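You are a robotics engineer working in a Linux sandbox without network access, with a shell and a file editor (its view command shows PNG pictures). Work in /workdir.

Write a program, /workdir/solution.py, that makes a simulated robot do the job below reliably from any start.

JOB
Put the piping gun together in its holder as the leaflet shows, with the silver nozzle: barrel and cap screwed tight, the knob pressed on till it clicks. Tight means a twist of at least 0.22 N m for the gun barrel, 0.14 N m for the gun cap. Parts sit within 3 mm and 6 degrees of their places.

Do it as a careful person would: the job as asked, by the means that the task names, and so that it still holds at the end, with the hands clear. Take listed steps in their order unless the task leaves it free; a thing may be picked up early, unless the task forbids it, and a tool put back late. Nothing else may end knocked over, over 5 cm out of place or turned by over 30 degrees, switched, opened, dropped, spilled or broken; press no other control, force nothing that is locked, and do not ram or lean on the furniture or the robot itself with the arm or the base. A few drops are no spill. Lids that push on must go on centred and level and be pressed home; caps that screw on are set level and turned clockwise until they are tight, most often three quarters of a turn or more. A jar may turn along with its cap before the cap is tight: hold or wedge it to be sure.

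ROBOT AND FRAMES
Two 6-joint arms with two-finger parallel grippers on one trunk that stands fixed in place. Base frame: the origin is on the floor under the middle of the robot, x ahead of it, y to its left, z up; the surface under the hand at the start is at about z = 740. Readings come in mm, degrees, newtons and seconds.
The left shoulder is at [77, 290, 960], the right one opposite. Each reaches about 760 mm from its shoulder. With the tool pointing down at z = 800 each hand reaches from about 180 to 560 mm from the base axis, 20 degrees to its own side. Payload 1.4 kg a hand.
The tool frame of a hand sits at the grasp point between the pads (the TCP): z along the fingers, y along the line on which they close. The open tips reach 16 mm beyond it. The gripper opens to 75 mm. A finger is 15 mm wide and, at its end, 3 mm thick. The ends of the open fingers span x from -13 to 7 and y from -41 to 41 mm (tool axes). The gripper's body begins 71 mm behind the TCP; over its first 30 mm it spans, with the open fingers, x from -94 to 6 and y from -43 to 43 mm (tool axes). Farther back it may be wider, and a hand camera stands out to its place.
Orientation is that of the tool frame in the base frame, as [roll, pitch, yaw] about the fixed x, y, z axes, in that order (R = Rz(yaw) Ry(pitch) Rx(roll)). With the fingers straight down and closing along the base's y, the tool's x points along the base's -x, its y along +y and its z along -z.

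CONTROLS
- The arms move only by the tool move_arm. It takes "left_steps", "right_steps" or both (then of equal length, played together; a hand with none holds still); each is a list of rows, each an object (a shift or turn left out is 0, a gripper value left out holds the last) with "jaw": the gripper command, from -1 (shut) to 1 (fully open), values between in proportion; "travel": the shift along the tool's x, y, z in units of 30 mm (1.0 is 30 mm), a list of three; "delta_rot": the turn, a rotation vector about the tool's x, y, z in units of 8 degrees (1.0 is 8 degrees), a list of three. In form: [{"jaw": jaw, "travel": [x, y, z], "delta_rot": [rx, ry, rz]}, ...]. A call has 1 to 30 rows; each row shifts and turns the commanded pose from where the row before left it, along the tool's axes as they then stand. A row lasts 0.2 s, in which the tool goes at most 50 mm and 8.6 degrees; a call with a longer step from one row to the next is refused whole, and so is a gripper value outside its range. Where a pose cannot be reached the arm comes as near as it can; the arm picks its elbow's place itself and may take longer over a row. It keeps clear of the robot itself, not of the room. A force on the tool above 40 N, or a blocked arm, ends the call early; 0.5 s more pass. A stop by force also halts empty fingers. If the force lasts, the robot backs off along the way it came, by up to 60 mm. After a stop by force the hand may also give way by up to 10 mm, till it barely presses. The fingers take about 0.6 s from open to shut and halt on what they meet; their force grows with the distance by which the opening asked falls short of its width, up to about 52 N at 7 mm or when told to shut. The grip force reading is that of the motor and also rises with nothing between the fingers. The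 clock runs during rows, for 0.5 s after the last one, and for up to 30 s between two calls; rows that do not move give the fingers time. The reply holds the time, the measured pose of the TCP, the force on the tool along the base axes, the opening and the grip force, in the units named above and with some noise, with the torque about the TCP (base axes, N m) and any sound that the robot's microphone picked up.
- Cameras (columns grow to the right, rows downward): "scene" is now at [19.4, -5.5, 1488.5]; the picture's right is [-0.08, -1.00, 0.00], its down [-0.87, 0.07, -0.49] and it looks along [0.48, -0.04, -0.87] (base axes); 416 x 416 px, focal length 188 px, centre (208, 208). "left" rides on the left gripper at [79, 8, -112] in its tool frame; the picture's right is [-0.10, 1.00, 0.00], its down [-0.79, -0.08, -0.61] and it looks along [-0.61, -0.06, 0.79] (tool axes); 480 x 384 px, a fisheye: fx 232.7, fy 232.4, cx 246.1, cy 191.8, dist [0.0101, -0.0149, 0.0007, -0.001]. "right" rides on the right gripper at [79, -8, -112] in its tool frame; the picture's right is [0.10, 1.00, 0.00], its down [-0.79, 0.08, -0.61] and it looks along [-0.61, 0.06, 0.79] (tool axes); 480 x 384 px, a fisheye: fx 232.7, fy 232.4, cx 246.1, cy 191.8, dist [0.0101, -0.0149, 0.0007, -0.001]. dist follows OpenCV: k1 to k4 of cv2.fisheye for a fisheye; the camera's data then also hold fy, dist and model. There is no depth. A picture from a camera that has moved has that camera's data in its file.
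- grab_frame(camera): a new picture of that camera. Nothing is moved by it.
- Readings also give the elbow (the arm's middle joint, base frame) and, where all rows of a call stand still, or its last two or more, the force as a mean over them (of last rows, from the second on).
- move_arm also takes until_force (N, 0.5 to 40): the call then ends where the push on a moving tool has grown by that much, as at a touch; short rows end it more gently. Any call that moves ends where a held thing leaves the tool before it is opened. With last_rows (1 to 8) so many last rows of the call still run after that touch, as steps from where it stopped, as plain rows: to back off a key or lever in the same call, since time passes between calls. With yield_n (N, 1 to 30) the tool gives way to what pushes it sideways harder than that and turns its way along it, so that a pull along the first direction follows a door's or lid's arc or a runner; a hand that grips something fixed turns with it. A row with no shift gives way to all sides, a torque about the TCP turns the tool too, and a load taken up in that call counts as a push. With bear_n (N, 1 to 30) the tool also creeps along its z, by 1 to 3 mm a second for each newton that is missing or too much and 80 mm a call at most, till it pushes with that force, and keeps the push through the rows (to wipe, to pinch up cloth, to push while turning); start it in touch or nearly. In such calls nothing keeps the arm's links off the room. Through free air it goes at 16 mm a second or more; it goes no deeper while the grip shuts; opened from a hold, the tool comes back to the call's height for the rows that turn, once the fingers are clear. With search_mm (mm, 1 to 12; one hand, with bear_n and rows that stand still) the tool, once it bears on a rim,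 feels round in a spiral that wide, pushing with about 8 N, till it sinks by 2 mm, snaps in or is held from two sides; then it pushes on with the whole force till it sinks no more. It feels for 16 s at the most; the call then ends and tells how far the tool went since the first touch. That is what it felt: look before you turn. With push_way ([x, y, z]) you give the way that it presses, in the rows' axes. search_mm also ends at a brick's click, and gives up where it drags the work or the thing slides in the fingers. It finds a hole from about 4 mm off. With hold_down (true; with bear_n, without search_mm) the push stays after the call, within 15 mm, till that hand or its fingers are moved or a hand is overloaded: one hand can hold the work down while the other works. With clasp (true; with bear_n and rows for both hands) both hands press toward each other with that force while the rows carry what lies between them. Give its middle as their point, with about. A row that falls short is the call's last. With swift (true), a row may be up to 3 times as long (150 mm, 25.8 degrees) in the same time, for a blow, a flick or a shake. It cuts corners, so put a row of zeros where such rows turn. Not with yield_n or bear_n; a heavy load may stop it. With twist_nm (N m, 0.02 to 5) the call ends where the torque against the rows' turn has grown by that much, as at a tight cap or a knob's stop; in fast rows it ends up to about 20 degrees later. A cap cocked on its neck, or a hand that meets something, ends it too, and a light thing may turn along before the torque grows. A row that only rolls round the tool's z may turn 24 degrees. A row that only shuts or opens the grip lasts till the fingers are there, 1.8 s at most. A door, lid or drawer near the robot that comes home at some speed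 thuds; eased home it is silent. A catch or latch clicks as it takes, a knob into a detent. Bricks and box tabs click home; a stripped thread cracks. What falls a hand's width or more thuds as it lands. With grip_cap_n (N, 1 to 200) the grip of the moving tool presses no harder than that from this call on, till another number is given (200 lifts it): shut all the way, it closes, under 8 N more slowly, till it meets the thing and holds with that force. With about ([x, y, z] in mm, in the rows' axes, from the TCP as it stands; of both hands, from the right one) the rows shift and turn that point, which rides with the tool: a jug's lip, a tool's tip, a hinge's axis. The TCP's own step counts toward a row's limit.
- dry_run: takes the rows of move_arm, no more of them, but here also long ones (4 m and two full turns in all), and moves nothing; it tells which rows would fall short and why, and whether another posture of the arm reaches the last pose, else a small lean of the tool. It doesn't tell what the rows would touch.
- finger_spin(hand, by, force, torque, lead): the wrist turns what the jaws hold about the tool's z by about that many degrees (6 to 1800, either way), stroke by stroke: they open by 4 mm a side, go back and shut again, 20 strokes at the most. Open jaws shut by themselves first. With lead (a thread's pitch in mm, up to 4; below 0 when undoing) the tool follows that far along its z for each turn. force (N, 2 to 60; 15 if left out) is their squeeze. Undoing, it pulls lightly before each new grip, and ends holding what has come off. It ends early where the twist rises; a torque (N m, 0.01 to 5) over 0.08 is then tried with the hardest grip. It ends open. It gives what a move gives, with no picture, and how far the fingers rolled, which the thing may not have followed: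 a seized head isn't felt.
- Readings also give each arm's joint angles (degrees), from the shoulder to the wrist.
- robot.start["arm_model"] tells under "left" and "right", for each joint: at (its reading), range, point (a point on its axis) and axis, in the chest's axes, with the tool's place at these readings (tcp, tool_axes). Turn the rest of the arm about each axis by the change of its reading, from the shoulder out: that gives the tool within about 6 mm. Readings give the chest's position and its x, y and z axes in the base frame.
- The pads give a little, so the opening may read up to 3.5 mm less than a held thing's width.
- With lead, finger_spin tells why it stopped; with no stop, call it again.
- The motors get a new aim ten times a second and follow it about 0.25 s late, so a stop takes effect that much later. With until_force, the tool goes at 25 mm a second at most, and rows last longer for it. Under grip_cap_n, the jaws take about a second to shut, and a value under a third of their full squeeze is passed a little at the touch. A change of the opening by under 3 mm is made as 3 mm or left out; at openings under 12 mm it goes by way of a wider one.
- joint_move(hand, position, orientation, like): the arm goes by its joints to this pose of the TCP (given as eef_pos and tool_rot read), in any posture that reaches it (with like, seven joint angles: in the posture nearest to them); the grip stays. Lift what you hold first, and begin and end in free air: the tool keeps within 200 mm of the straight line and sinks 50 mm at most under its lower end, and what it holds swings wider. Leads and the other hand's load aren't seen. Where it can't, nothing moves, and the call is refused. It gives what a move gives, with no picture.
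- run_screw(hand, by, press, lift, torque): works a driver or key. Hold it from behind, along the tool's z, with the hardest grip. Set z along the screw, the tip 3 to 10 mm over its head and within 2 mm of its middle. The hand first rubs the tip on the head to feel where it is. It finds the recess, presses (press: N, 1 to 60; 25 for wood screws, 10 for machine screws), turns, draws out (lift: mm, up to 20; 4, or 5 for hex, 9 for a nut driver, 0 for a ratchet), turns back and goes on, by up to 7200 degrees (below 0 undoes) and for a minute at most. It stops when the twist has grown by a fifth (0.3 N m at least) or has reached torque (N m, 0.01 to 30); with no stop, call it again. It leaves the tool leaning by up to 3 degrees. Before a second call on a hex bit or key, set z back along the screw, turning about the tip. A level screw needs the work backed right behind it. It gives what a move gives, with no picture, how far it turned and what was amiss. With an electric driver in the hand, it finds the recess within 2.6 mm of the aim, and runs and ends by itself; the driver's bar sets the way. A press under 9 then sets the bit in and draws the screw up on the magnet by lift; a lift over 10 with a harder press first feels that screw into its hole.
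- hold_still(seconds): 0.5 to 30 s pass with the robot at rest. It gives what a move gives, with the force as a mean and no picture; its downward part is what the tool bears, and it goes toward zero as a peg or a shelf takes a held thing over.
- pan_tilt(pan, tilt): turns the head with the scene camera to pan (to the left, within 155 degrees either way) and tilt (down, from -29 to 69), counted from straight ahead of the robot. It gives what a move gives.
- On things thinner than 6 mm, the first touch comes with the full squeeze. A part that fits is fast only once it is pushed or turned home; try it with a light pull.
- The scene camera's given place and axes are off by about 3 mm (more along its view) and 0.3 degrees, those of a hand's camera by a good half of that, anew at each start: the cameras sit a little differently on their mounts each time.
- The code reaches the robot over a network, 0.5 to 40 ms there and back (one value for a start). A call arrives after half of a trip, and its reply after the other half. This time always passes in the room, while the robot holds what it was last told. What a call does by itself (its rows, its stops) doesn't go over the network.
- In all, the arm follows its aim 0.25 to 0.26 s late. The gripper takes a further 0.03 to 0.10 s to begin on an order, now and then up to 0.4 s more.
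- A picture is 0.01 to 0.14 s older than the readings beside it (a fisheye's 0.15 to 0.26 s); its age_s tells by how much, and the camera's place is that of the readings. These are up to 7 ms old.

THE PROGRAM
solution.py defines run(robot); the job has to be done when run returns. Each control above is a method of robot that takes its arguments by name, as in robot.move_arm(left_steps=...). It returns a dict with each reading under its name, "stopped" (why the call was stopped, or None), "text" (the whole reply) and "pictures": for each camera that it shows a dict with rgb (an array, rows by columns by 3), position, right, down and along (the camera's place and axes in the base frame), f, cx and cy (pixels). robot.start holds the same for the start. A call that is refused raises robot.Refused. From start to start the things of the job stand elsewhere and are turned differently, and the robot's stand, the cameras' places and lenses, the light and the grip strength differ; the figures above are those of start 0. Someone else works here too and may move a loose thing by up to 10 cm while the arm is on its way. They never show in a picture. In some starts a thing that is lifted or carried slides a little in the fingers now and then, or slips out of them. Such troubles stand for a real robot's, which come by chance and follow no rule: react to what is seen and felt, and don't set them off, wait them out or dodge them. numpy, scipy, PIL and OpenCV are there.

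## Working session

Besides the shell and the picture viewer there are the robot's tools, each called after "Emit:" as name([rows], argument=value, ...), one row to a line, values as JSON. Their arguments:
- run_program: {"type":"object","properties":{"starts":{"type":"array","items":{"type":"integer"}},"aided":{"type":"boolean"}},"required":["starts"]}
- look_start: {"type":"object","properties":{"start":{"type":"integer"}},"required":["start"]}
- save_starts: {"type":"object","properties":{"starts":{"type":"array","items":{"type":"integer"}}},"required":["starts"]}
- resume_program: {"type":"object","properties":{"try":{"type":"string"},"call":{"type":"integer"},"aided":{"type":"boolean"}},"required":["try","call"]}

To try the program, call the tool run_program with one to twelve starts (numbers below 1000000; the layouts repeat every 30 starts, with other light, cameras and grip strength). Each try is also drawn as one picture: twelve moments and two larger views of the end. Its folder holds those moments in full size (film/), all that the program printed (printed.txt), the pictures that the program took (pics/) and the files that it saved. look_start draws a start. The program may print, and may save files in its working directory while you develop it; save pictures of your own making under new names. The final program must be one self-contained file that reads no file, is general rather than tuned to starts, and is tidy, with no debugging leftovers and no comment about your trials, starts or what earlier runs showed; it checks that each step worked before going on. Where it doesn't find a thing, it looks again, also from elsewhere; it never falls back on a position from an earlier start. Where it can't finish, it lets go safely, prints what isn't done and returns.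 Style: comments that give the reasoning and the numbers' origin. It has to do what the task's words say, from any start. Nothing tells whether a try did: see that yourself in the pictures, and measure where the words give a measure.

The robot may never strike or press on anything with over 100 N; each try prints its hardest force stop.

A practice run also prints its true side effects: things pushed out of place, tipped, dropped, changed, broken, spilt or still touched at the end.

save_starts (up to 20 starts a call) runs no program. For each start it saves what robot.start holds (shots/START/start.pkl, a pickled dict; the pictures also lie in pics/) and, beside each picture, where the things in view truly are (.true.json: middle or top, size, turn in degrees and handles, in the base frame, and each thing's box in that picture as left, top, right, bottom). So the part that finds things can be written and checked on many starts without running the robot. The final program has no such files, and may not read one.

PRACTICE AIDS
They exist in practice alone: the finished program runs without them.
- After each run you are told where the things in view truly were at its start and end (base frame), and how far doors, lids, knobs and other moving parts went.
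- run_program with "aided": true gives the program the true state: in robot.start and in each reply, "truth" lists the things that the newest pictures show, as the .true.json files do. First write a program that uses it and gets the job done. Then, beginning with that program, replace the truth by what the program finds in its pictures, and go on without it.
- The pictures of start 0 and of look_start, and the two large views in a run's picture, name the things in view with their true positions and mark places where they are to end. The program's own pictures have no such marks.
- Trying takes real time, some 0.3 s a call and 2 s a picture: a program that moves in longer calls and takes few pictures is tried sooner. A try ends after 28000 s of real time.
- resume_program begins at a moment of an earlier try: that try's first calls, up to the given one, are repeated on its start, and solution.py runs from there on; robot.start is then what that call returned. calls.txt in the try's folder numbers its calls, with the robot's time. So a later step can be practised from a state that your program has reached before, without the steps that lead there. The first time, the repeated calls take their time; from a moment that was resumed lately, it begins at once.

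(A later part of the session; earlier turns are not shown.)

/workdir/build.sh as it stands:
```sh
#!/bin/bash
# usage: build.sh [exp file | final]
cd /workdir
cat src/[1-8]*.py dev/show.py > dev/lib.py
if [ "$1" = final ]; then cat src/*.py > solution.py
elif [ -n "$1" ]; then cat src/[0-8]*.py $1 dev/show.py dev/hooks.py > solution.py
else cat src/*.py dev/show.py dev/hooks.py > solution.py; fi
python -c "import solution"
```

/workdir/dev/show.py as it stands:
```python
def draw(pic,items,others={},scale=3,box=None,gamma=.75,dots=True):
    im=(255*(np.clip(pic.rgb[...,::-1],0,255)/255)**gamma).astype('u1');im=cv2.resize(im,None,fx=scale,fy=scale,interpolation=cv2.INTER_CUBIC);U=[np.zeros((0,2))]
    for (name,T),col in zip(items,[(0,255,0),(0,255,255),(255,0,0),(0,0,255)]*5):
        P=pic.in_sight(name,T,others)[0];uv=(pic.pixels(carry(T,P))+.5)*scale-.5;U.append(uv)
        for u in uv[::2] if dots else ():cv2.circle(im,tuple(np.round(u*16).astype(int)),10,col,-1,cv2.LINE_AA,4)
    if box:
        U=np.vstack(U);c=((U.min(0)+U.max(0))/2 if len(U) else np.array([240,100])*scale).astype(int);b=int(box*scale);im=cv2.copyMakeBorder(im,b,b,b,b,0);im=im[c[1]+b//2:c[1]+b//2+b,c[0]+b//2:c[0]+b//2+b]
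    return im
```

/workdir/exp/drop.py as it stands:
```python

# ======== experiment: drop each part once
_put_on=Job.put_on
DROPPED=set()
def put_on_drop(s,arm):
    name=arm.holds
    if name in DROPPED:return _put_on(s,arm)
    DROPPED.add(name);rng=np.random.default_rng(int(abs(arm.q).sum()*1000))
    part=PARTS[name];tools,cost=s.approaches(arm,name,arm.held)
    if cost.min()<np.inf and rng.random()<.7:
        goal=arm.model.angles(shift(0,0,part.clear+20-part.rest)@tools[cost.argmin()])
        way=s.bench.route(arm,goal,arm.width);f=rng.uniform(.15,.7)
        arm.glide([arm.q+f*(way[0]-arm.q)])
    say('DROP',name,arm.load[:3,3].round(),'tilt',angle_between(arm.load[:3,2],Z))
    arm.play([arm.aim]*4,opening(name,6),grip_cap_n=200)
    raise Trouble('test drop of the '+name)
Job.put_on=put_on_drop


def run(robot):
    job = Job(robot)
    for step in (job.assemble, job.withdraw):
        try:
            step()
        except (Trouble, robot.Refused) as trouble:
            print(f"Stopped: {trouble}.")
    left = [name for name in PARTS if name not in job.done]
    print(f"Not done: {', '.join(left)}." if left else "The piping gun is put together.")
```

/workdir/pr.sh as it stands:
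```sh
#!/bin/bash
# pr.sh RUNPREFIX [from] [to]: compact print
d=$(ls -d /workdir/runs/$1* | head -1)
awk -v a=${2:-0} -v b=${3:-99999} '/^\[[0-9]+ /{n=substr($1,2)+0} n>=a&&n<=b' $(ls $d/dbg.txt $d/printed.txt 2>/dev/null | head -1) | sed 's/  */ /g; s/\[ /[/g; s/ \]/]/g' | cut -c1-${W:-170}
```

Emit:
run_program(starts=[192,195,196,197,198,199,200,201,203,204,205,207], aided=true)

```text
start 192: the program ran to its end; ended at 873 s after 670 calls; force stops 0; side effects: none; picture: runs/034_start192/film.png
truly, at the start (base frame, mm): gun collar middle [298.0, 280.0, 752.0], turned -179.0 degrees; round nozzle middle [523.0, 332.0, 757.0], turned 36.0 degrees; gun plunger middle [315.0, -278.0, 807.0], turned -164.0 degrees; dose sleeve middle [484.0, -53.0, 751.0], turned -48.0 degrees; gun barrel middle [302.0, 60.0, 760.0], turned 152.0 degrees; gun cap middle [564.0, 89.0, 749.0], turned 85.0 degrees; gun knob middle [384.0, -219.0, 752.0], turned 55.0 degrees; star nozzle middle [425.0, 204.0, 762.0], turned -90.0 degrees; nozzle block middle [425.0, 240.0, 750.0], turned -90.0 degrees
truly, at the end (base frame, mm): gun collar middle [435.0, 50.0, 802.0], turned 148.0 degrees; dose sleeve middle [435.0, 50.0, 902.0], turned -28.0 degrees; gun barrel middle [435.0, 50.0, 840.0], turned -144.0 degrees; gun cap middle [435.0, 50.0, 882.0], turned 63.0 degrees; gun knob middle [434.0, 50.0, 935.0], turned 94.0 degrees; mill crank middle [340.0, 540.0, 749.0], turned 0.0 degrees; thumb nut middle [330.0, 625.0, 748.0], turned -90.0 degrees; thumb nut middle [330.0, 685.0, 748.0], turned -90.0 degrees; long shaft roller middle [453.0, 582.0, 770.0], turned 16.0 degrees; roller rest middle [495.0, 605.0, 747.0], turned -90.0 degrees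; short shaft roller middle [537.0, 605.0, 770.0], turned 1.0 degrees; nozzle block middle [425.0, 240.0, 750.0], turned -90.0 degrees; star nozzle middle [425.0, 204.0, 762.0], turned -90.0 degrees
670 The piping gun is put together.

start 195: the program ran to its end; ended at 875 s after 670 calls; force stops 0; side effects: none; picture: runs/034_start195/film.png
truly, at the start (base frame, mm): gun collar middle [551.0, 130.0, 752.0], turned -82.0 degrees; round nozzle middle [265.0, 169.0, 757.0], turned 120.0 degrees; gun plunger middle [310.0, -233.0, 807.0], turned 127.0 degrees; dose sleeve middle [406.0, -80.0, 751.0], turned -153.0 degrees; gun barrel middle [302.0, 1.0, 760.0], turned 103.0 degrees; gun cap middle [420.0, -167.0, 749.0], turned -13.0 degrees; gun knob middle [574.0, 49.0, 752.0], turned -155.0 degrees; star nozzle middle [425.0, 154.0, 762.0], turned -90.0 degrees; nozzle block middle [425.0, 190.0, 750.0], turned -90.0 degrees; mill crank middle [340.0, 490.0, 749.0], turned 0.0 degrees
truly, at the end (base frame, mm): gun collar middle [435.0, 0.0, 802.0], turned -152.0 degrees; gun plunger middle [435.0, 0.0, 865.0], turned 159.0 degrees; dose sleeve middle [435.0, 0.0, 902.0], turned -172.0 degrees; gun barrel middle [435.0, 0.0, 840.0], turned -145.0 degrees; gun cap middle [435.0, 0.0, 882.0], turned 7.0 degrees; gun knob middle [435.0, 0.0, 935.0], turned 176.0 degrees; thumb nut middle [330.0, 575.0, 748.0], turned -90.0 degrees; mill crank middle [340.0, 490.0, 749.0], turned 0.0 degrees; thumb nut middle [330.0, 635.0, 748.0], turned -90.0 degrees; long shaft roller middle [453.0, 532.0, 770.0], turned 16.0 degrees; roller rest middle [495.0, 555.0, 747.0], turned -90.0 degrees; short shaft roller middle [537.0, 555.0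, 770.0], turned 1.0 degrees
670 The piping gun is put together.

start 196: the program ran to its end; ended at 856 s after 663 calls; force stops 0; side effects: none; picture: runs/034_start196/film.png
truly, at the start (base frame, mm): gun collar middle [571.0, 221.0, 752.0], turned -131.0 degrees; round nozzle middle [382.0, 175.0, 757.0], turned -63.0 degrees; gun plunger middle [663.0, 114.0, 807.0], turned 175.0 degrees; dose sleeve middle [461.0, -185.0, 751.0], turned -73.0 degrees; gun barrel middle [599.0, 382.0, 760.0], turned -143.0 degrees; gun cap middle [516.0, -58.0, 749.0], turned 26.0 degrees; gun knob middle [300.0, -84.0, 752.0], turned -160.0 degrees; star nozzle middle [475.0, 254.0, 762.0], turned -90.0 degrees; nozzle block middle [475.0, 290.0, 750.0], turned -90.0 degrees; mill crank middle [390.0, 590.0, 749.0], turned 0.0 degrees
truly, at the end (base frame, mm): gun collar middle [485.0, 100.0, 802.0], turned -92.0 degrees; dose sleeve middle [485.0, 100.0, 902.0], turned -31.0 degrees; gun barrel middle [485.0, 100.0, 840.0], turned 67.0 degrees; gun cap middle [485.0, 100.0, 882.0], turned 36.0 degrees; gun knob middle [484.0, 100.0, 935.0], turned -129.0 degrees; mill crank middle [390.0, 590.0, 749.0], turned 0.0 degrees; thumb nut middle [380.0, 675.0, 748.0], turned -90.0 degrees; long shaft roller middle [503.0, 632.0, 770.0], turned 16.0 degrees; nozzle block middle [475.0, 290.0, 750.0], turned -90.0 degrees; star nozzle middle [475.0, 254.0, 762.0], turned -90.0 degrees; roller rest middle [545.0, 655.0, 747.0], turned -90.0 degrees; short shaft roller middle [587.0, 655.0, 770.0], turned 1.0 degrees
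663 The piping gun is put together.

start 197: the program ran to its end; ended at 894 s after 664 calls; force stops 0; side effects: none; picture: runs/034_start197/film.png
truly, at the start (base frame, mm): gun collar middle [304.0, -31.0, 752.0], turned -68.0 degrees; round nozzle middle [334.0, -175.0, 757.0], turned 57.0 degrees; gun plunger middle [387.0, 42.0, 807.0], turned 100.0 degrees; dose sleeve middle [644.0, -176.0, 751.0], turned -103.0 degrees; gun barrel middle [607.0, 133.0, 760.0], turned 139.0 degrees; gun cap middle [587.0, 38.0, 749.0], turned 152.0 degrees; gun knob middle [389.0, -58.0, 752.0], turned -124.0 degrees; star nozzle middle [475.0, 104.0, 762.0], turned -90.0 degrees; nozzle block middle [475.0, 140.0, 750.0], turned -90.0 degrees; mill crank middle [390.0, 440.0, 749.0], turned 0.0 degrees
truly, at the end (base frame, mm): gun collar middle [485.0, -50.0, 802.0], turned -92.0 degrees; gun plunger middle [485.0, -50.0, 865.0], turned 90.0 degrees; dose sleeve middle [486.0, -49.0, 902.0], turned -73.0 degrees; gun barrel middle [485.0, -50.0, 840.0], turned 58.0 degrees; gun cap middle [485.0, -50.0, 882.0], turned 112.0 degrees; gun knob middle [485.0, -50.0, 935.0], turned -133.0 degrees; thumb nut middle [380.0, 525.0, 748.0], turned -90.0 degrees; thumb nut middle [380.0, 585.0, 748.0], turned -90.0 degrees; mill crank middle [390.0, 440.0, 749.0], turned 0.0 degrees; long shaft roller middle [503.0, 482.0, 770.0], turned 16.0 degrees; roller rest middle [545.0, 505.0, 747.0], turned -90.0 degrees; short shaft roller middle [587.0, 505.0, 770.0], turned 1.0 degrees
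664 The piping gun is put together.

start 198: the program ran to its end; ended at 868 s after 670 calls; force stops 0; side effects: none; picture: runs/034_start198/film.png
truly, at the start (base frame, mm): gun collar middle [234.0, 246.0, 752.0], turned -124.0 degrees; round nozzle middle [391.0, -50.0, 757.0], turned -122.0 degrees; gun plunger middle [542.0, 196.0, 807.0], turned 133.0 degrees; dose sleeve middle [428.0, -193.0, 751.0], turned -7.0 degrees; gun barrel middle [509.0, 23.0, 760.0], turned -117.0 degrees; gun cap middle [458.0, 230.0, 749.0], turned -114.0 degrees; gun knob middle [266.0, 158.0, 752.0], turned 150.0 degrees; star nozzle middle [375.0, 254.0, 762.0], turned -90.0 degrees; nozzle block middle [375.0, 290.0, 750.0], turned -90.0 degrees; mill crank middle [290.0, 590.0, 749.0], turned 0.0 degrees; long shaft roller middle [403.0, 632.0, 770.0], turned 16.0 degrees; leaflet middle [713.0, 109.0, 873.0], turned -91.0 degrees
truly, at the end (base frame, mm): gun collar middle [385.0, 100.0, 802.0], turned -92.0 degrees; dose sleeve middle [385.0, 100.0, 902.0], turned 33.0 degrees; gun barrel middle [385.0, 100.0, 840.0], turned 112.0 degrees; gun cap middle [385.0, 100.0, 882.0], turned -133.0 degrees; gun knob middle [385.0, 100.0, 935.0], turned -178.0 degrees; mill crank middle [290.0, 590.0, 749.0], turned 0.0 degrees; thumb nut middle [280.0, 675.0, 748.0], turned -90.0 degrees; long shaft roller middle [403.0, 632.0, 770.0], turned 16.0 degrees; thumb nut middle [280.0, 735.0, 748.0], turned -90.0 degrees; nozzle block middle [375.0, 290.0, 750.0], turned -90.0 degrees; roller rest middle [445.0, 655.0, 747.0], turned -90.0 degrees; star nozzle middle [375.0, 254.0, 762.0], turned -90.0 degrees; short shaft roller middle [487.0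, 655.0, 770.0], turned 1.0 degrees
670 The piping gun is put together.

start 199: the program ran to its end; ended at 876 s after 659 calls; force stops 0; side effects: none; picture: runs/034_start199/film.png
truly, at the start (base frame, mm): gun collar middle [297.0, 162.0, 752.0], turned -144.0 degrees; round nozzle middle [383.0, 240.0, 757.0], turned 153.0 degrees; gun plunger middle [462.0, -153.0, 807.0], turned -19.0 degrees; dose sleeve middle [525.0, -46.0, 751.0], turned 72.0 degrees; gun barrel middle [550.0, -161.0, 760.0], turned 129.0 degrees; gun cap middle [507.0, 48.0, 749.0], turned 98.0 degrees; gun knob middle [279.0, -114.0, 752.0], turned 17.0 degrees; star nozzle middle [425.0, 104.0, 762.0], turned -90.0 degrees; nozzle block middle [425.0, 140.0, 750.0], turned -90.0 degrees
truly, at the end (base frame, mm): gun collar middle [435.0, -50.0, 802.0], turned -152.0 degrees; dose sleeve middle [435.0, -50.0, 902.0], turned 60.0 degrees; gun barrel middle [435.0, -50.0, 840.0], turned -144.0 degrees; gun cap middle [435.0, -50.0, 882.0], turned 88.0 degrees; gun knob middle [435.0, -51.0, 935.0], turned 6.0 degrees; thumb nut middle [330.0, 525.0, 748.0], turned -90.0 degrees; thumb nut middle [330.0, 585.0, 748.0], turned -90.0 degrees; mill crank middle [340.0, 440.0, 749.0], turned 0.0 degrees; long shaft roller middle [453.0, 482.0, 770.0], turned 16.0 degrees; roller rest middle [495.0, 505.0, 747.0], turned -90.0 degrees; short shaft roller middle [537.0, 505.0, 770.0], turned 1.0 degrees
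659 The piping gun is put together.

start 200: the program ran to its end; ended at 839 s after 648 calls; force stops 0; side effects: none; picture: runs/034_start200/film.png
truly, at the start (base frame, mm): gun collar middle [505.0, -72.0, 752.0], turned -76.0 degrees; round nozzle middle [375.0, -151.0, 757.0], turned 163.0 degrees; gun plunger middle [554.0, 8.0, 807.0], turned 157.0 degrees; dose sleeve middle [220.0, -321.0, 751.0], turned -158.0 degrees; gun barrel middle [242.0, -157.0, 760.0], turned 81.0 degrees; gun cap middle [365.0, -271.0, 749.0], turned 15.0 degrees; gun knob middle [299.0, -52.0, 752.0], turned 10.0 degrees; star nozzle middle [375.0, 104.0, 762.0], turned -90.0 degrees; nozzle block middle [375.0, 140.0, 750.0], turned -90.0 degrees
truly, at the end (base frame, mm): gun collar middle [385.0, -50.0, 802.0], turned -92.0 degrees; gun plunger middle [385.0, -50.0, 865.0], turned 127.0 degrees; dose sleeve middle [385.0, -49.0, 902.0], turned 141.0 degrees; gun barrel middle [385.0, -50.0, 840.0], turned -156.0 degrees; gun cap middle [385.0, -50.0, 882.0], turned 53.0 degrees; gun knob middle [385.0, -50.0, 935.0], turned 0.0 degrees; thumb nut middle [280.0, 525.0, 748.0], turned -90.0 degrees; thumb nut middle [280.0, 585.0, 748.0], turned -90.0 degrees; mill crank middle [290.0, 440.0, 749.0], turned 0.0 degrees; long shaft roller middle [403.0, 482.0, 770.0], turned 16.0 degrees; roller rest middle [445.0, 505.0, 747.0], turned -90.0 degrees; short shaft roller middle [487.0, 505.0, 770.0], turned 1.0 degrees
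648 The piping gun is put together.

start 201: the program ran to its end; ended at 895 s after 696 calls; force stops 0; side effects: none; picture: runs/034_start201/film.png
truly, at the start (base frame, mm): gun collar middle [622.0, 167.0, 752.0], turned 36.0 degrees; round nozzle middle [487.0, -204.0, 757.0], turned -123.0 degrees; gun plunger middle [520.0, -101.0, 807.0], turned 21.0 degrees; dose sleeve middle [402.0, -189.0, 751.0], turned -59.0 degrees; gun barrel middle [510.0, -1.0, 760.0], turned -87.0 degrees; gun cap middle [274.0, -120.0, 749.0], turned 177.0 degrees; gun knob middle [346.0, -253.0, 752.0], turned -67.0 degrees; star nozzle middle [425.0, 54.0, 762.0], turned -90.0 degrees; nozzle block middle [425.0, 90.0, 750.0], turned -90.0 degrees; mill crank middle [340.0, 390.0, 749.0], turned 0.0 degrees; leaflet middle [696.0, -211.0, 873.0], turned -94.0 degrees; long shaft roller middle [453.0, 432.0, 770.0], turned 16.0 degrees; thumb nut middle [330.0, 475.0, 748.0], turned -90.0 degrees
truly, at the end (base frame, mm): gun collar middle [435.0, -100.0, 802.0], turned -31.0 degrees; round nozzle middle [436.0, -100.0, 778.0], turned -109.0 degrees; gun plunger middle [435.0, -100.0, 865.0], turned 51.0 degrees; dose sleeve middle [435.0, -100.0, 902.0], turned -57.0 degrees; gun barrel middle [435.0, -100.0, 840.0], turned 105.0 degrees; gun cap middle [435.0, -100.0, 882.0], turned 159.0 degrees; gun knob middle [435.0, -100.0, 935.0], turned -49.0 degrees; thumb nut middle [330.0, 535.0, 748.0], turned -90.0 degrees; thumb nut middle [330.0, 475.0, 748.0], turned -90.0 degrees; mill crank middle [340.0, 390.0, 749.0], turned 0.0 degrees; long shaft roller middle [453.0, 432.0, 770.0], turned 16.0 degrees; roller rest middle [495.0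, 455.0, 747.0], turned -90.0 degrees; short shaft roller middle [537.0, 455.0, 770.0], turned 1.0 degrees; flour drawer middle [365.0, 820.0, 761.0], turned -90.0 degrees
696 The piping gun is put together.

start 203: the program ran to its end; ended at 838 s after 642 calls; force stops 0; side effects: none; picture: runs/034_start203/film.png
truly, at the start (base frame, mm): gun collar middle [426.0, 278.0, 752.0], turned 133.0 degrees; round nozzle middle [552.0, 174.0, 757.0], turned 78.0 degrees; gun plunger middle [424.0, -160.0, 807.0], turned 80.0 degrees; dose sleeve middle [503.0, -123.0, 751.0], turned -47.0 degrees; gun barrel middle [481.0, -29.0, 760.0], turned -109.0 degrees; gun cap middle [242.0, -118.0, 749.0], turned -50.0 degrees; gun knob middle [397.0, -218.0, 752.0], turned -77.0 degrees; star nozzle middle [375.0, 104.0, 762.0], turned -90.0 degrees; nozzle block middle [375.0, 140.0, 750.0], turned -90.0 degrees; mill crank middle [290.0, 440.0, 749.0], turned 0.0 degrees
truly, at the end (base frame, mm): gun collar middle [385.0, -50.0, 802.0], turned 28.0 degrees; round nozzle middle [385.0, -50.0, 778.0], turned 38.0 degrees; gun plunger middle [385.0, -50.0, 865.0], turned 100.0 degrees; dose sleeve middle [385.0, -50.0, 902.0], turned -27.0 degrees; gun barrel middle [385.0, -50.0, 840.0], turned 135.0 degrees; gun cap middle [385.0, -50.0, 882.0], turned -79.0 degrees; gun knob middle [385.0, -50.0, 935.0], turned -57.0 degrees; thumb nut middle [280.0, 525.0, 748.0], turned -90.0 degrees; thumb nut middle [280.0, 585.0, 748.0], turned -90.0 degrees; mill crank middle [290.0, 440.0, 749.0], turned 0.0 degrees; long shaft roller middle [403.0, 482.0, 770.0], turned 16.0 degrees; roller rest middle [445.0, 505.0, 747.0], turned -90.0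 degrees; short shaft roller middle [487.0, 505.0, 770.0], turned 1.0 degrees; flour drawer middle [315.0, 870.0, 761.0], turned -90.0 degrees
642 The piping gun is put together.

start 204: the program ran to its end; ended at 876 s after 637 calls; force stops 0; side effects: none; picture: runs/034_start204/film.png
truly, at the start (base frame, mm): gun collar middle [350.0, 237.0, 752.0], turned -153.0 degrees; round nozzle middle [583.0, 286.0, 757.0], turned 93.0 degrees; gun plunger middle [362.0, -113.0, 807.0], turned 99.0 degrees; dose sleeve middle [487.0, -20.0, 751.0], turned 136.0 degrees; gun barrel middle [372.0, 5.0, 760.0], turned 131.0 degrees; gun cap middle [582.0, 133.0, 749.0], turned -127.0 degrees; gun knob middle [572.0, -76.0, 752.0], turned -161.0 degrees; mill crank middle [390.0, 590.0, 749.0], turned 0.0 degrees; thumb nut middle [380.0, 675.0, 748.0], turned -90.0 degrees; thumb nut middle [380.0, 735.0, 748.0], turned -90.0 degrees; long shaft roller middle [503.0, 632.0, 770.0], turned 16.0 degrees; nozzle block middle [475.0, 290.0, 750.0], turned -90.0 degrees; star nozzle middle [475.0, 254.0, 762.0], turned -90.0 degrees; roller rest middle [545.0, 655.0, 747.0], turned -90.0 degrees; short shaft roller middle [587.0, 655.0, 770.0], turned 1.0 degrees
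truly, at the end (base frame, mm): gun collar middle [485.0, 100.0, 802.0], turned -152.0 degrees; gun plunger middle [486.0, 100.0, 865.0], turned 137.0 degrees; dose sleeve middle [485.0, 99.0, 902.0], turned 150.0 degrees; gun barrel middle [485.0, 100.0, 840.0], turned -144.0 degrees; gun cap middle [485.0, 100.0, 882.0], turned -127.0 degrees; gun knob middle [486.0, 100.0, 935.0], turned -131.0 degrees; mill crank middle [390.0, 590.0, 749.0], turned 0.0 degrees; thumb nut middle [380.0, 675.0, 748.0], turned -90.0 degrees; thumb nut middle [380.0, 735.0, 748.0], turned -90.0 degrees; long shaft roller middle [503.0, 632.0, 770.0], turned 16.0 degrees; nozzle block middle [475.0, 290.0, 750.0], turned -90.0 degrees; star nozzle middle [475.0, 254.0, 762.0], turned -90.0 degrees; roller rest middle [545.0, 655.0, 747.0], turned -90.0 degrees; short shaft roller middle [587.0, 655.0, 770.0], turned 1.0 degrees
637 The piping gun is put together.

start 205: the program ran to its end; ended at 842 s after 667 calls; force stops 0; side effects: none; picture: runs/034_start205/film.png
truly, at the start (base frame, mm): gun collar middle [492.0, -56.0, 752.0], turned -140.0 degrees; round nozzle middle [474.0, 21.0, 757.0], turned -180.0 degrees; gun plunger middle [274.0, -47.0, 807.0], turned -46.0 degrees; dose sleeve middle [347.0, -83.0, 751.0], turned 46.0 degrees; gun barrel middle [494.0, 290.0, 760.0], turned 154.0 degrees; gun cap middle [475.0, -253.0, 749.0], turned 12.0 degrees; gun knob middle [203.0, -34.0, 752.0], turned -46.0 degrees; star nozzle middle [375.0, 154.0, 762.0], turned -90.0 degrees; nozzle block middle [375.0, 190.0, 750.0], turned -90.0 degrees; leaflet middle [686.0, -128.0, 873.0], turned -87.0 degrees; mill crank middle [290.0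, 490.0, 749.0], turned 0.0 degrees
truly, at the end (base frame, mm): gun collar middle [385.0, 0.0, 802.0], turned -92.0 degrees; gun plunger middle [385.0, 1.0, 865.0], turned -56.0 degrees; dose sleeve middle [385.0, 0.0, 902.0], turned 44.0 degrees; gun barrel middle [385.0, 0.0, 840.0], turned 47.0 degrees; gun cap middle [385.0, 0.0, 882.0], turned 51.0 degrees; gun knob middle [385.0, 1.0, 935.0], turned -147.0 degrees; mill crank middle [290.0, 490.0, 749.0], turned 0.0 degrees; thumb nut middle [280.0, 575.0, 748.0], turned -90.0 degrees; thumb nut middle [280.0, 635.0, 748.0], turned -90.0 degrees; long shaft roller middle [403.0, 532.0, 770.0], turned 16.0 degrees; roller rest middle [445.0, 555.0, 747.0], turned -90.0 degrees; short shaft roller middle [487.0, 555.0, 770.0], turned 1.0 degrees; nozzle block middle [375.0, 190.0, 750.0], turned -90.0 degrees; star nozzle middle [375.0, 154.0, 762.0], turned -90.0 degrees
667 The piping gun is put together.

start 207: the program ran to its end; ended at 847 s after 670 calls; force stops 0; side effects: none; picture: runs/034_start207/film.png
truly, at the start (base frame, mm): gun collar middle [556.0, 63.0, 752.0], turned -143.0 degrees; round nozzle middle [292.0, -37.0, 757.0], turned -178.0 degrees; gun plunger middle [270.0, -141.0, 807.0], turned 73.0 degrees; dose sleeve middle [615.0, -295.0, 751.0], turned -176.0 degrees; gun barrel middle [568.0, -57.0, 760.0], turned -83.0 degrees; gun cap middle [513.0, -153.0, 749.0], turned 21.0 degrees; gun knob middle [374.0, -229.0, 752.0], turned 141.0 degrees; star nozzle middle [425.0, 104.0, 762.0], turned -90.0 degrees; nozzle block middle [425.0, 140.0, 750.0], turned -90.0 degrees
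truly, at the end (base frame, mm): gun collar middle [435.0, -50.0, 802.0], turned 150.0 degrees; round nozzle middle [435.0, -50.0, 778.0], turned 165.0 degrees; gun plunger middle [434.0, -50.0, 865.0], turned 71.0 degrees; dose sleeve middle [434.0, -51.0, 902.0], turned -136.0 degrees; gun barrel middle [435.0, -50.0, 840.0], turned -177.0 degrees; gun cap middle [435.0, -50.0, 882.0], turned 31.0 degrees; gun knob middle [435.0, -50.0, 935.0], turned 167.0 degrees; thumb nut middle [330.0, 525.0, 748.0], turned -90.0 degrees; mill crank middle [340.0, 440.0, 749.0], turned 0.0 degrees; thumb nut middle [330.0, 585.0, 748.0], turned -90.0 degrees; long shaft roller middle [453.0, 482.0, 770.0], turned 16.0 degrees; roller rest middle [495.0, 505.0, 747.0], turned -90.0 degrees; short shaft roller middle [537.0, 505.0, 770.0], turned 1.0 degrees
670 The piping gun is put together.
```

```bash
cd /workdir; for d in runs/034_*; do echo "$(basename $d) rub=$(grep -c '> rub' $d/dbg.txt) slid=$(grep -c SLID $d/dbg.txt) none=$(grep -c 'recognise.*None' $d/dbg.txt) conf=$(grep -c '< confirm False' $d/dbg.txt) tw=$(grep -A40 'stroke.* 45 ' $d/dbg.txt | grep '< stroke' | awk '{printf "%s/%s ",$5,$6}') $(grep -o "heard.*" $d/dbg.txt | sort | uniq -c | tr -s ' ' | tr '\n' ';' | cut -c1-110) $(tail -1 $d/dbg.txt)"; done
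```

```text
034_start192 rub=0 slid=1 none=0 conf=0 tw=12/0.58 8/0.38   1 heard': 'snap'}; [670 873] cpu 25.26
034_start195 rub=0 slid=1 none=1 conf=0 tw=16/0.60 12/0.57   1 heard': 'snap'}; [670 875] cpu 31.09
034_start196 rub=0 slid=1 none=0 conf=0 tw=12/0.59 6/0.43   1 heard': 'snap'}; [663 856] cpu 22.63
034_start197 rub=0 slid=1 none=0 conf=0 tw=10/0.50 4/0.39   1 heard': 'snap'}; [664 894] cpu 30.30
034_start198 rub=0 slid=2 none=0 conf=0 tw=8/0.55 4/0.36   1 heard': 'snap'}; [670 868] cpu 27.78
034_start199 rub=0 slid=0 none=0 conf=0 tw=10/0.50 6/0.56   1 heard': 'snap'}; [659 876] cpu 31.47
034_start200 rub=0 slid=0 none=0 conf=0 tw=10/0.54 4/0.38   1 heard': 'snap'}; [648 839] cpu 34.18
034_start201 rub=2 slid=1 none=0 conf=0 tw=10/0.62 6/0.51   1 heard': 'snap'}; [696 895] cpu 31.00
034_start203 rub=0 slid=1 none=0 conf=0 tw=8/0.54 12/0.52   1 heard': 'snap'}; [642 838] cpu 31.53
034_start204 rub=0 slid=0 none=0 conf=0 tw=8/0.52 4/0.39   1 heard': 'snap'}; [637 876] cpu 29.37
034_start205 rub=0 slid=2 none=0 conf=0 tw=14/0.51 6/0.42   1 heard': 'snap'}; [667 842] cpu 28.98
034_start207 rub=0 slid=0 none=0 conf=0 tw=10/0.58 6/0.56   1 heard': 'snap'}; [670 848] cpu 27.37
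```

```bash
cd /workdir; ./build.sh exp/drop.py; rm -rf runs/02[0-8]_*/pics runs/02[2-8]_*/film; df -h . | tail -1
```

```text
/dev/vda        252G  8.2G   73G  11% /
```

Emit:
run_program(starts=[212,217,223,228,234,239], aided=true)

```text
start 212: the program ran to its end; ended at 1749 s after 1343 calls; force stops 0; side effects: pg knob is still touched; picture: runs/035_start212/film.png
truly, at the start (base frame, mm): gun collar middle [373.0, -8.0, 752.0], turned 73.0 degrees; round nozzle middle [576.0, 298.0, 757.0], turned -15.0 degrees; gun plunger middle [437.0, -147.0, 807.0], turned 70.0 degrees; dose sleeve middle [283.0, -126.0, 751.0], turned -35.0 degrees; gun barrel middle [360.0, 206.0, 760.0], turned -125.0 degrees; gun cap middle [573.0, 93.0, 749.0], turned -10.0 degrees; gun knob middle [370.0, -184.0, 752.0], turned -70.0 degrees; mill crank middle [390.0, 490.0, 749.0], turned 0.0 degrees; thumb nut middle [380.0, 575.0, 748.0], turned -90.0 degrees; thumb nut middle [380.0, 635.0, 748.0], turned -90.0 degrees; long shaft roller middle [503.0, 532.0, 770.0], turned 16.0 degrees; roller rest middle [545.0, 555.0, 747.0], turned -90.0 degrees; star nozzle middle [475.0, 154.0, 762.0], turned -90.0 degrees; nozzle block middle [475.0, 190.0, 750.0], turned -90.0 degrees; short shaft roller middle [587.0, 555.0, 770.0], turned 1.0 degrees
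truly, at the end (base frame, mm): gun collar middle [485.0, 0.0, 802.0], turned 30.0 degrees; gun plunger middle [486.0, 0.0, 865.0], turned 122.0 degrees; dose sleeve middle [485.0, 0.0, 902.0], turned -58.0 degrees; gun barrel middle [485.0, 0.0, 840.0], turned 11.0 degrees; gun cap middle [485.0, 0.0, 882.0], turned 3.0 degrees; gun knob middle [235.0, -508.0, 980.0], turned -173.0 degrees; thumb nut middle [380.0, 575.0, 748.0], turned -90.0 degrees; mill crank middle [390.0, 490.0, 749.0], turned 0.0 degrees; thumb nut middle [380.0, 635.0, 748.0], turned -90.0 degrees; long shaft roller middle [503.0, 532.0, 770.0], turned 16.0 degrees; roller rest middle [545.0, 555.0, 747.0], turned -90.0 degrees; short shaft roller middle [587.0, 555.0, 770.0], turned 1.0 degrees
64 Trouble: test drop of the collar.
98 Trouble: the collar has to be taken anew.
391 Trouble: test drop of the nozzle.
452 Trouble: the barrel is no longer there.
475 Trouble: test drop of the barrel.
678 Trouble: test drop of the plunger.
715 Trouble: the plunger has to be taken anew.
787 Trouble: test drop of the cap.
987 Trouble: test drop of the sleeve.
1057 Trouble: test drop of the knob.
1123 Trouble: stopped in row 2 (right hand): the arm was blocked; the commanded pose is now the measured one.
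1148 Trouble: stopped in row 2 (left hand): the arm was blocked; the commanded pose is now the measured one.
1182 Trouble: stopped in row 2 (right hand): the arm was blocked; the commanded pose is now the measured one.
1205 Trouble: stopped in row 2 (left hand): the arm was blocked; the commanded pose is now the measured one.
1227 Trouble: stopped in row 2 (left hand): the arm was blocked; the commanded pose is now the measured one.
1254 Trouble: stopped in row 2 (right hand): the arm was blocked; the commanded pose is now the measured one.
1287 Trouble: the knob does not click.
1315 Trouble: stopped in row 2 (left hand): the arm was blocked; the commanded pose is now the measured one.
1341 Trouble: stopped in row 2 (right hand): the arm was blocked; the commanded pose is now the measured one.
1341 Stopped: the knob could not be fitted.
1343 Not done: knob.

start 217: the program ran to its end; ended at 537 s after 302 calls; force stops 0; side effects: none; picture: runs/035_start217/film.png
truly, at the start (base frame, mm): gun collar middle [226.0, 4.0, 752.0], turned 164.0 degrees; round nozzle middle [237.0, -82.0, 757.0], turned 139.0 degrees; gun plunger middle [546.0, -50.0, 807.0], turned -179.0 degrees; dose sleeve middle [528.0, -148.0, 751.0], turned 116.0 degrees; gun barrel middle [444.0, -11.0, 760.0], turned 101.0 degrees; gun cap middle [432.0, -193.0, 749.0], turned 106.0 degrees; gun knob middle [562.0, -248.0, 752.0], turned 5.0 degrees; star nozzle middle [375.0, 104.0, 762.0], turned -90.0 degrees; nozzle block middle [375.0, 140.0, 750.0], turned -90.0 degrees; mill crank middle [290.0, 440.0, 749.0], turned 0.0 degrees; leaflet middle [723.0, -13.0, 873.0], turned -89.0 degrees
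truly, at the end (base frame, mm): gun collar middle [385.0, -50.0, 802.0], turned 90.0 degrees; round nozzle middle [385.0, -50.0, 778.0], turned -28.0 degrees; gun plunger middle [546.0, -50.0, 807.0], turned -179.0 degrees; dose sleeve middle [528.0, -148.0, 751.0], turned 116.0 degrees; gun barrel middle [266.0, 300.0, 760.0], turned 90.0 degrees; gun cap middle [432.0, -193.0, 749.0], turned 106.0 degrees; gun knob middle [562.0, -248.0, 752.0], turned 5.0 degrees; thumb nut middle [280.0, 525.0, 748.0], turned -90.0 degrees; thumb nut middle [280.0, 585.0, 748.0], turned -90.0 degrees; mill crank middle [290.0, 440.0, 749.0], turned 0.0 degrees; long shaft roller middle [403.0, 482.0, 770.0], turned 16.0 degrees; roller rest middle [445.0, 505.0, 747.0], turned -90.0 degrees; short shaft roller middle [487.0, 505.0, 770.0], turned 1.0 degrees
66 Trouble: test drop of the collar.
142 Trouble: test drop of the nozzle.
217 Trouble: test drop of the barrel.
258 Trouble: the barrel has to be taken anew.
279 Trouble: no free way for the arm.
281 Trouble: no free way for the arm.
283 Trouble: no free way for the arm.
285 Trouble: no free way for the arm.
287 Trouble: no free way for the arm.
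288 Trouble: the way is out of the arm's reach.
289 Trouble: the way is out of the arm's reach.
290 Trouble: the way is out of the arm's reach.
290 Stopped: the barrel could not be fitted.
302 Not done: barrel, plunger, cap, sleeve, knob.

start 223: the program ran to its end; ended at 877 s after 476 calls; force stops 0; side effects: pg nozzle on the floor; picture: runs/035_start223/film.png
truly, at the start (base frame, mm): gun collar middle [344.0, 32.0, 752.0], turned -52.0 degrees; round nozzle middle [398.0, -136.0, 757.0], turned 73.0 degrees; gun plunger middle [562.0, -162.0, 807.0], turned 94.0 degrees; dose sleeve middle [357.0, -320.0, 751.0], turned -156.0 degrees; gun barrel middle [606.0, -42.0, 760.0], turned 115.0 degrees; gun cap middle [361.0, -225.0, 749.0], turned -83.0 degrees; gun knob middle [514.0, -367.0, 752.0], turned -158.0 degrees; star nozzle middle [475.0, 54.0, 762.0], turned -90.0 degrees; nozzle block middle [475.0, 90.0, 750.0], turned -90.0 degrees
truly, at the end (base frame, mm): gun collar middle [485.0, -100.0, 802.0], turned -31.0 degrees; round nozzle middle [239.0, -258.0, 17.0], turned 154.0 degrees; gun plunger middle [562.0, -162.0, 807.0], turned 94.0 degrees; dose sleeve middle [357.0, -320.0, 751.0], turned -156.0 degrees; gun barrel middle [606.0, -42.0, 760.0], turned 115.0 degrees; gun cap middle [361.0, -225.0, 749.0], turned -83.0 degrees; gun knob middle [514.0, -367.0, 752.0], turned -158.0 degrees; thumb nut middle [380.0, 535.0, 748.0], turned -90.0 degrees; thumb nut middle [380.0, 475.0, 748.0], turned -90.0 degrees; mill crank middle [390.0, 390.0, 749.0], turned 0.0 degrees; long shaft roller middle [503.0, 432.0, 770.0], turned 16.0 degrees; roller rest middle [545.0, 455.0, 747.0], turned -90.0 degrees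; short shaft roller middle [587.0, 455.0, 770.0], turned 1.0 degrees; flour drawer middle [415.0, 820.0, 761.0], turned -90.0 degrees
65 Trouble: test drop of the collar.
134 Trouble: test drop of the nozzle.
169 Trouble: the nozzle is nowhere to be seen.
218 Trouble: the nozzle is nowhere to be seen.
261 Trouble: the nozzle is nowhere to be seen.
304 Trouble: the nozzle is nowhere to be seen.
347 Trouble: the nozzle is nowhere to be seen.
368 Trouble: the nozzle was where no grip takes it.
411 Trouble: the nozzle is nowhere to be seen.
454 Trouble: the nozzle is nowhere to be seen.
475 Trouble: the nozzle was where no grip takes it.
475 Stopped: the nozzle could not be fitted.
476 Not done: nozzle, barrel, plunger, cap, sleeve, knob.

start 228: the program ran to its end; ended at 1470 s after 1112 calls; force stops 0; side effects: none; picture: runs/035_start228/film.png
truly, at the start (base frame, mm): gun collar middle [234.0, 246.0, 752.0], turned -124.0 degrees; round nozzle middle [391.0, -50.0, 757.0], turned -122.0 degrees; gun plunger middle [542.0, 196.0, 807.0], turned 133.0 degrees; dose sleeve middle [428.0, -193.0, 751.0], turned -7.0 degrees; gun barrel middle [509.0, 23.0, 760.0], turned -117.0 degrees; gun cap middle [458.0, 230.0, 749.0], turned -114.0 degrees; gun knob middle [266.0, 158.0, 752.0], turned 150.0 degrees; star nozzle middle [375.0, 254.0, 762.0], turned -90.0 degrees; nozzle block middle [375.0, 290.0, 750.0], turned -90.0 degrees; mill crank middle [290.0, 590.0, 749.0], turned 0.0 degrees; long shaft roller middle [403.0, 632.0, 770.0], turned 16.0 degrees; thumb nut middle [280.0, 675.0, 748.0], turned -90.0 degrees
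truly, at the end (base frame, mm): gun collar middle [385.0, 100.0, 802.0], turned -91.0 degrees; dose sleeve middle [385.0, 100.0, 902.0], turned -124.0 degrees; gun barrel middle [385.0, 100.0, 840.0], turned 93.0 degrees; gun cap middle [385.0, 100.0, 882.0], turned 176.0 degrees; gun knob middle [385.0, 99.0, 935.0], turned -175.0 degrees; mill crank middle [290.0, 590.0, 749.0], turned 0.0 degrees; thumb nut middle [280.0, 675.0, 748.0], turned -90.0 degrees; long shaft roller middle [403.0, 632.0, 770.0], turned 16.0 degrees; thumb nut middle [280.0, 735.0, 748.0], turned -90.0 degrees; nozzle block middle [375.0, 290.0, 750.0], turned -90.0 degrees; star nozzle middle [375.0, 254.0, 762.0], turned -90.0 degrees; roller rest middle [445.0, 655.0, 747.0], turned -90.0 degrees; short shaft roller middle [487.0, 655.0, 770.0], turned 1.0 degrees
70 Trouble: test drop of the collar.
143 Trouble: test drop of the nozzle.
219 Trouble: test drop of the barrel.
476 Trouble: test drop of the plunger.
519 Trouble: the plunger has to be taken anew.
599 Trouble: test drop of the cap.
809 Trouble: test drop of the sleeve.
884 Trouble: test drop of the knob.
934 Trouble: the knob has to be taken anew.
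1112 The piping gun is put together.

start 234: the program ran to its end; ended at 956 s after 518 calls; force stops 0; side effects: none; picture: runs/035_start234/film.png
truly, at the start (base frame, mm): gun collar middle [350.0, 237.0, 752.0], turned -153.0 degrees; round nozzle middle [583.0, 286.0, 757.0], turned 93.0 degrees; gun plunger middle [362.0, -113.0, 807.0], turned 99.0 degrees; dose sleeve middle [487.0, -20.0, 751.0], turned 136.0 degrees; gun barrel middle [372.0, 5.0, 760.0], turned 131.0 degrees; gun cap middle [582.0, 133.0, 749.0], turned -127.0 degrees; gun knob middle [572.0, -76.0, 752.0], turned -161.0 degrees; star nozzle middle [475.0, 254.0, 762.0], turned -90.0 degrees; nozzle block middle [475.0, 290.0, 750.0], turned -90.0 degrees
truly, at the end (base frame, mm): gun collar middle [484.0, 100.0, 802.0], turned -150.0 degrees; gun plunger middle [362.0, -113.0, 807.0], turned 99.0 degrees; dose sleeve middle [487.0, -20.0, 751.0], turned 136.0 degrees; gun barrel middle [339.0, 90.0, 760.0], turned -150.0 degrees; gun cap middle [582.0, 133.0, 749.0], turned -127.0 degrees; gun knob middle [572.0, -76.0, 752.0], turned -161.0 degrees; mill crank middle [390.0, 590.0, 749.0], turned 0.0 degrees; thumb nut middle [380.0, 675.0, 748.0], turned -90.0 degrees; long shaft roller middle [503.0, 632.0, 770.0], turned 16.0 degrees; nozzle block middle [475.0, 290.0, 750.0], turned -90.0 degrees; star nozzle middle [475.0, 254.0, 762.0], turned -90.0 degrees; roller rest middle [545.0, 655.0, 747.0], turned -90.0 degrees; short shaft roller middle [587.0, 655.0, 770.0], turned 1.0 degrees
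54 Trouble: the collar is no longer there.
77 Trouble: test drop of the collar.
147 Trouble: test drop of the nozzle.
182 Trouble: the nozzle is nowhere to be seen.
231 Trouble: the nozzle is nowhere to be seen.
248 Trouble: the nozzle is no longer there.
265 Trouble: the nozzle is no longer there.
328 Trouble: the nozzle is nowhere to be seen.
346 Trouble: the nozzle was where no grip takes it.
441 Trouble: the nozzle does not go in.
488 Trouble: the nozzle is nowhere to be seen.
516 Trouble: the nozzle is nowhere to be seen.
516 Stopped: the nozzle could not be fitted.
518 Not done: nozzle, barrel, plunger, cap, sleeve, knob.

start 239: the program ran to its end; ended at 569 s after 321 calls; force stops 0; side effects: none; picture: runs/035_start239/film.png
truly, at the start (base frame, mm): gun collar middle [227.0, 260.0, 752.0], turned 168.0 degrees; round nozzle middle [269.0, 63.0, 757.0], turned 25.0 degrees; gun plunger middle [260.0, 172.0, 807.0], turned -2.0 degrees; dose sleeve middle [559.0, 140.0, 751.0], turned 56.0 degrees; gun barrel middle [457.0, 24.0, 760.0], turned -99.0 degrees; gun cap middle [448.0, -89.0, 749.0], turned 115.0 degrees; gun knob middle [519.0, -64.0, 752.0], turned -170.0 degrees; star nozzle middle [375.0, 254.0, 762.0], turned -90.0 degrees; nozzle block middle [375.0, 290.0, 750.0], turned -90.0 degrees; mill crank middle [290.0, 590.0, 749.0], turned 0.0 degrees
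truly, at the end (base frame, mm): 
66 Trouble: test drop of the collar.
133 Trouble: stopped in row 4 (left hand): the held thing left the tool; the commanded pose is now the measured one.
147 Trouble: the nozzle is no longer there.
183 Trouble: test drop of the nozzle.
208 Trouble: the nozzle was where no grip takes it.
227 Trouble: the nozzle was where no grip takes it.
245 Trouble: the nozzle was where no grip takes it.
265 Trouble: the nozzle was where no grip takes it.
283 Trouble: the nozzle was where no grip takes it.
302 Trouble: the nozzle was where no grip takes it.
320 Trouble: the nozzle was where no grip takes it.
320 Stopped: the nozzle could not be fitted.
321 Not done: nozzle, barrel, plunger, cap, sleeve, knob.
```

```bash
cd /workdir; W=175 ./pr.sh 035_start212 1055 1126 | grep -v "fit holder\|SNAP\|   \. " | head -60
```

```text
[1055 1374] fit knob 0.56 d [-0.11 -0.19 0.22 -0.25 0.26 0.] mid [363.8 -196.2 793.6] tilt 1.2 [369.0, -197.0, 794.0] yaw -44.0 tilt 1
[1055 1374] fit knob 0.56 d [-0.11 -0.19 0.22 -0.25 0.26 0.] mid [363.8 -196.2 793.6] tilt 1.2 [369.0, -197.0, 794.0] yaw -44.0 tilt 1
[1055 1374] load knob moved [-0. -0.1 -0.2 0.1 0.3 -0.1] 
[1055 1374] > put_on right
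[1056 1375] DROP knob [429. -137. 844.] tilt 0.53
[1057 1377] !! move_arm None {'heard': 'thud'}
[1057 1377] < put_on TROUBLE test drop of the knob
[1057 1377] < add TROUBLE test drop of the knob
[1057 1377] PRINT Trouble: test drop of the knob.
[1057 1377] > recover knob
[1061 1381] > add knob
[1061 1381] > find knob
[1061 1381] > survey
[1064 1387] > inspect knob
[1067 1394] around 1.00 overlap 0.97
[1067 1394] recognise knob [453.9 -117.2 756.6] tilt 90 head 39 truth [458.0, -119.0, 757.0] yaw -51.0 tilt 90
[1070 1400] around 1.00 overlap 0.97
[1070 1400] recognise knob [453. -117.9 756.2] tilt 90 head 41 truth [458.0, -119.0, 757.0] yaw -51.0 tilt 90
[1070 1400] < inspect True
[1070 1400] > pick knob
[1073 1405] fit knob 0.41 d [-0.39 0.02 1.04 -0.33 0.25 0.] mid [453.8 -119.3 756.5] tilt 90.0 [458.0, -119.0, 757.0] yaw -51.0 tilt 90
[1076 1407] fit knob 0.36 d [-0.58 -0.73 -0.81 0.68 -0.39 -0.] mid [453.9 -118.6 756.7] tilt 90.0 [458.0, -119.0, 757.0] yaw -51.0 tilt 90
[1081 1413] fit knob 0.65 d [-1.42 0.78 0.01 0.41 0.42 -0.] mid [454. -118.7 798.5] tilt 91.1 [459.0, -119.0, 798.0] yaw -51.0 tilt 90
[1081 1413] fit knob 0.66 d [-1.4 0.75 0.02 0.43 0.43 -0.] mid [454. -118.7 798.4] tilt 91.1 [459.0, -119.0, 798.0] yaw -51.0 tilt 90
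[1081 1413] load knob moved [-0. 0.2 -1.4 -0. 0.5 0.3] 
[1081 1413] > put_on right
[1082 1419] . knob [5.1 -2.9 208.3] tilt [0.7 0.9] spin 59.6 lead [-5.1 2.9 4.7] F [1.2, 0.8, 0.0] Mz 0.00 w 32.90 32.40
[1083 1420] . knob [4.4 -1.7 209.7] tilt [-0.2 0.4] spin 59.5 lead [-4.4 1.7 -2.7] F [0.5, 0.1, 2.1] Mz 0.03 w 32.90 32.20
[1085 1421] fit knob 0.68 d [-1.32 0.44 -0.09 -0.68 -1.38 0.01] mid [484.7 -1.1 960.4] tilt 2.1 [489.0, -2.0, 963.0] yaw -46.0 tilt 1
[1085 1421] fit knob 0.71 d [-1.32 0.41 -0.07 -0.68 -1.33 0.01] mid [484.7 -1.1 960.4] tilt 2.1 [489.0, -2.0, 963.0] yaw -46.0 tilt 1
[1085 1421] load knob moved [0. -0.2 -0.3 0. -2. -0.4] 
[1086 1422] . knob [2. -2.8 199.3] tilt [0.2 0.5] spin 59.5 lead [-2. 2.8 1.7] F [-0.9, 0.3, -0.3] Mz -0.02 w 32.90 32.30
[1088 1423] fit knob 0.67 d [-1.21 0.3 0.01 -0.83 -1.31 0.01] mid [482.8 -1.5 950.8] tilt 0.5 [487.0, -2.0, 954.0] yaw -46.0 tilt 1
[1088 1423] fit knob 0.68 d [-1.22 0.32 -0. -0.82 -1.33 0.01] mid [482.7 -1.5 950.8] tilt 0.5 [487.0, -2.0, 954.0] yaw -46.0 tilt 1
[1088 1423] load knob moved [-0.1 -0. 0.1 0. -0. -0.1] 
[1089 1424] . knob [-0. 0.8 198.3] tilt [0.2 0.4] spin 59.5 lead [-2.1 3.9 1.2] F [-0.5, -0.5, 1.4] Mz -0.01 w 32.90 32.20
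[1090 1424] . knob [-0.7 2.2 197.1] tilt [0.3 0.4] spin 59.6 lead [-1.4 2.1 1.] F [-0.9, -0.6, 0.2] Mz 0.01 w 32.90 31.80
[1091 1425] . knob [-0.3 2.5 197.2] tilt [0. 0.3] spin 59.6 lead [-1.5 0.7 -0.7] F [-1.0, 0.5, 0.0] Mz -0.01 w 32.90 31.30
[1092 1426] . knob [-0.6 2.5 196.2] tilt [0. 0.3] spin 59.6 lead [-1. -0.5 -1.2] F [-0.8, -0.7, 1.3] Mz -0.06 w 32.90 32.40
[1093 1426] . knob [-0.5 1.1 195.4] tilt [-0.1 0.2] spin 59.6 lead [-0.8 -0.5 -1.8] F [-0.1, 0.0, 1.0] Mz -0.02 w 32.90 31.80
[1094 1427] . knob [-0. 0.7 194.4] tilt [-0.1 0.2] spin 59.6 lead [-1. -0.6 -2.3] F [-0.8, -0.1, 0.9] Mz -0.04 w 32.90 32.30
[1095 1428] . knob [0.1 0.6 192.4] tilt [-0. 0.2] spin 59.6 lead [-1.2 -0.8 -1.8] F [0.6, 0.5, 0.8] Mz -0.05 w 32.90 32.30
[1096 1429] . knob [0.4 0.7 190.7] tilt [-0.1 0.2] spin 59.6 lead [-1.5 -1.2 -1.6] F [1.0, 0.7, 1.1] Mz 0.00 w 32.90 32.00
[1097 1429] . knob [-0.5 0.1 189.2] tilt [-0.1 0.2] spin 59.6 lead [-0.8 -1. -1.6] F [-0.5, -0.2, 2.3] Mz -0.02 w 32.90 31.90
[1098 1430] . knob [0.1 0.4 188.8] tilt [-0.4 -0.] spin 59.6 lead [-1.4 -1.3 -3.7] F [0.7, 0.3, 1.4] Mz 0.00 w 32.90 31.30
[1099 1431] . knob [0.9 0.5 188.] tilt [-0.7 -0.2] spin 59.6 lead [-2.2 -1.4 -5.4] F [0.1, 0.0, 1.3] Mz -0.01 w 32.90 32.10
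[1100 1432] . knob [0.8 0.5 187.7] tilt [-0.6 -0.2] spin 59.6 lead [-3.7 -2.5 -12.5] F [0.3, 0.0, 1.5] Mz 0.00 w 32.90 32.00
[1101 1432] . knob [-0.9 -1. 181.5] tilt [0.2 0.4] spin 59.5 lead [-9. -5.7 -28.6] F [2.0, 1.0, 2.9] Mz 0.01 w 32.90 31.60
[1102 1433] . knob [0.2 -0.3 182.] tilt [-1. -0.5] spin 59.5 lead [-2.5 -1.3 -11.2] F [1.4, 1.1, 0.2] Mz -0.02 w 32.90 31.60
[1103 1434] . knob [-0.3 -0.6 179.8] tilt [-0.5 -0.2] spin 59.5 lead [-10. -6.4 -33.8] F [-1.4, 0.5, 3.6] Mz -0.02 w 32.90 32.20
[1104 1435] . knob [-0.4 -0.2 180.] tilt [-0.6 -0.3] spin 59.6 lead [-11.9 -8.1 -41.6] F [-0.5, 0.8, 3.4] Mz -0.01 w 32.90 32.00
[1104 1435] sink knob right gap -3.97 away -0.42 side -0.07 pitch 89 Fz 3.40
[1104 1435] > let_go right
[1105 1436] . knob [0.7 -0.7 181.1] tilt [-0.8 -0.4] spin 59.6 lead [-1.1 0.4 -1.1] F [-0.1, -0.5, 1.9] Mz -0.02 w 32.90 31.70
[1106 1437] . knob [0.6 -0.6 181.] tilt [-0.7 -0.3] spin 59.7 lead [-0.9 0.4 -1.] F [-1.0, 0.3, 0.9] Mz 0.00 w 47.90 0.20
[1107 1439] > confirm knob 188 right
[1109 1440] fit knob 0.64 d [0.31 -0.47 -0.02 -0.36 0.38 0.] mid [481.6 1.1 934.] tilt 0.5 [485.0, 0.0, 936.0] yaw -46.0 tilt 0
[1109 1440] < confirm True
[1109 1440] > fasten knob
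[1113 1445] > press right
```

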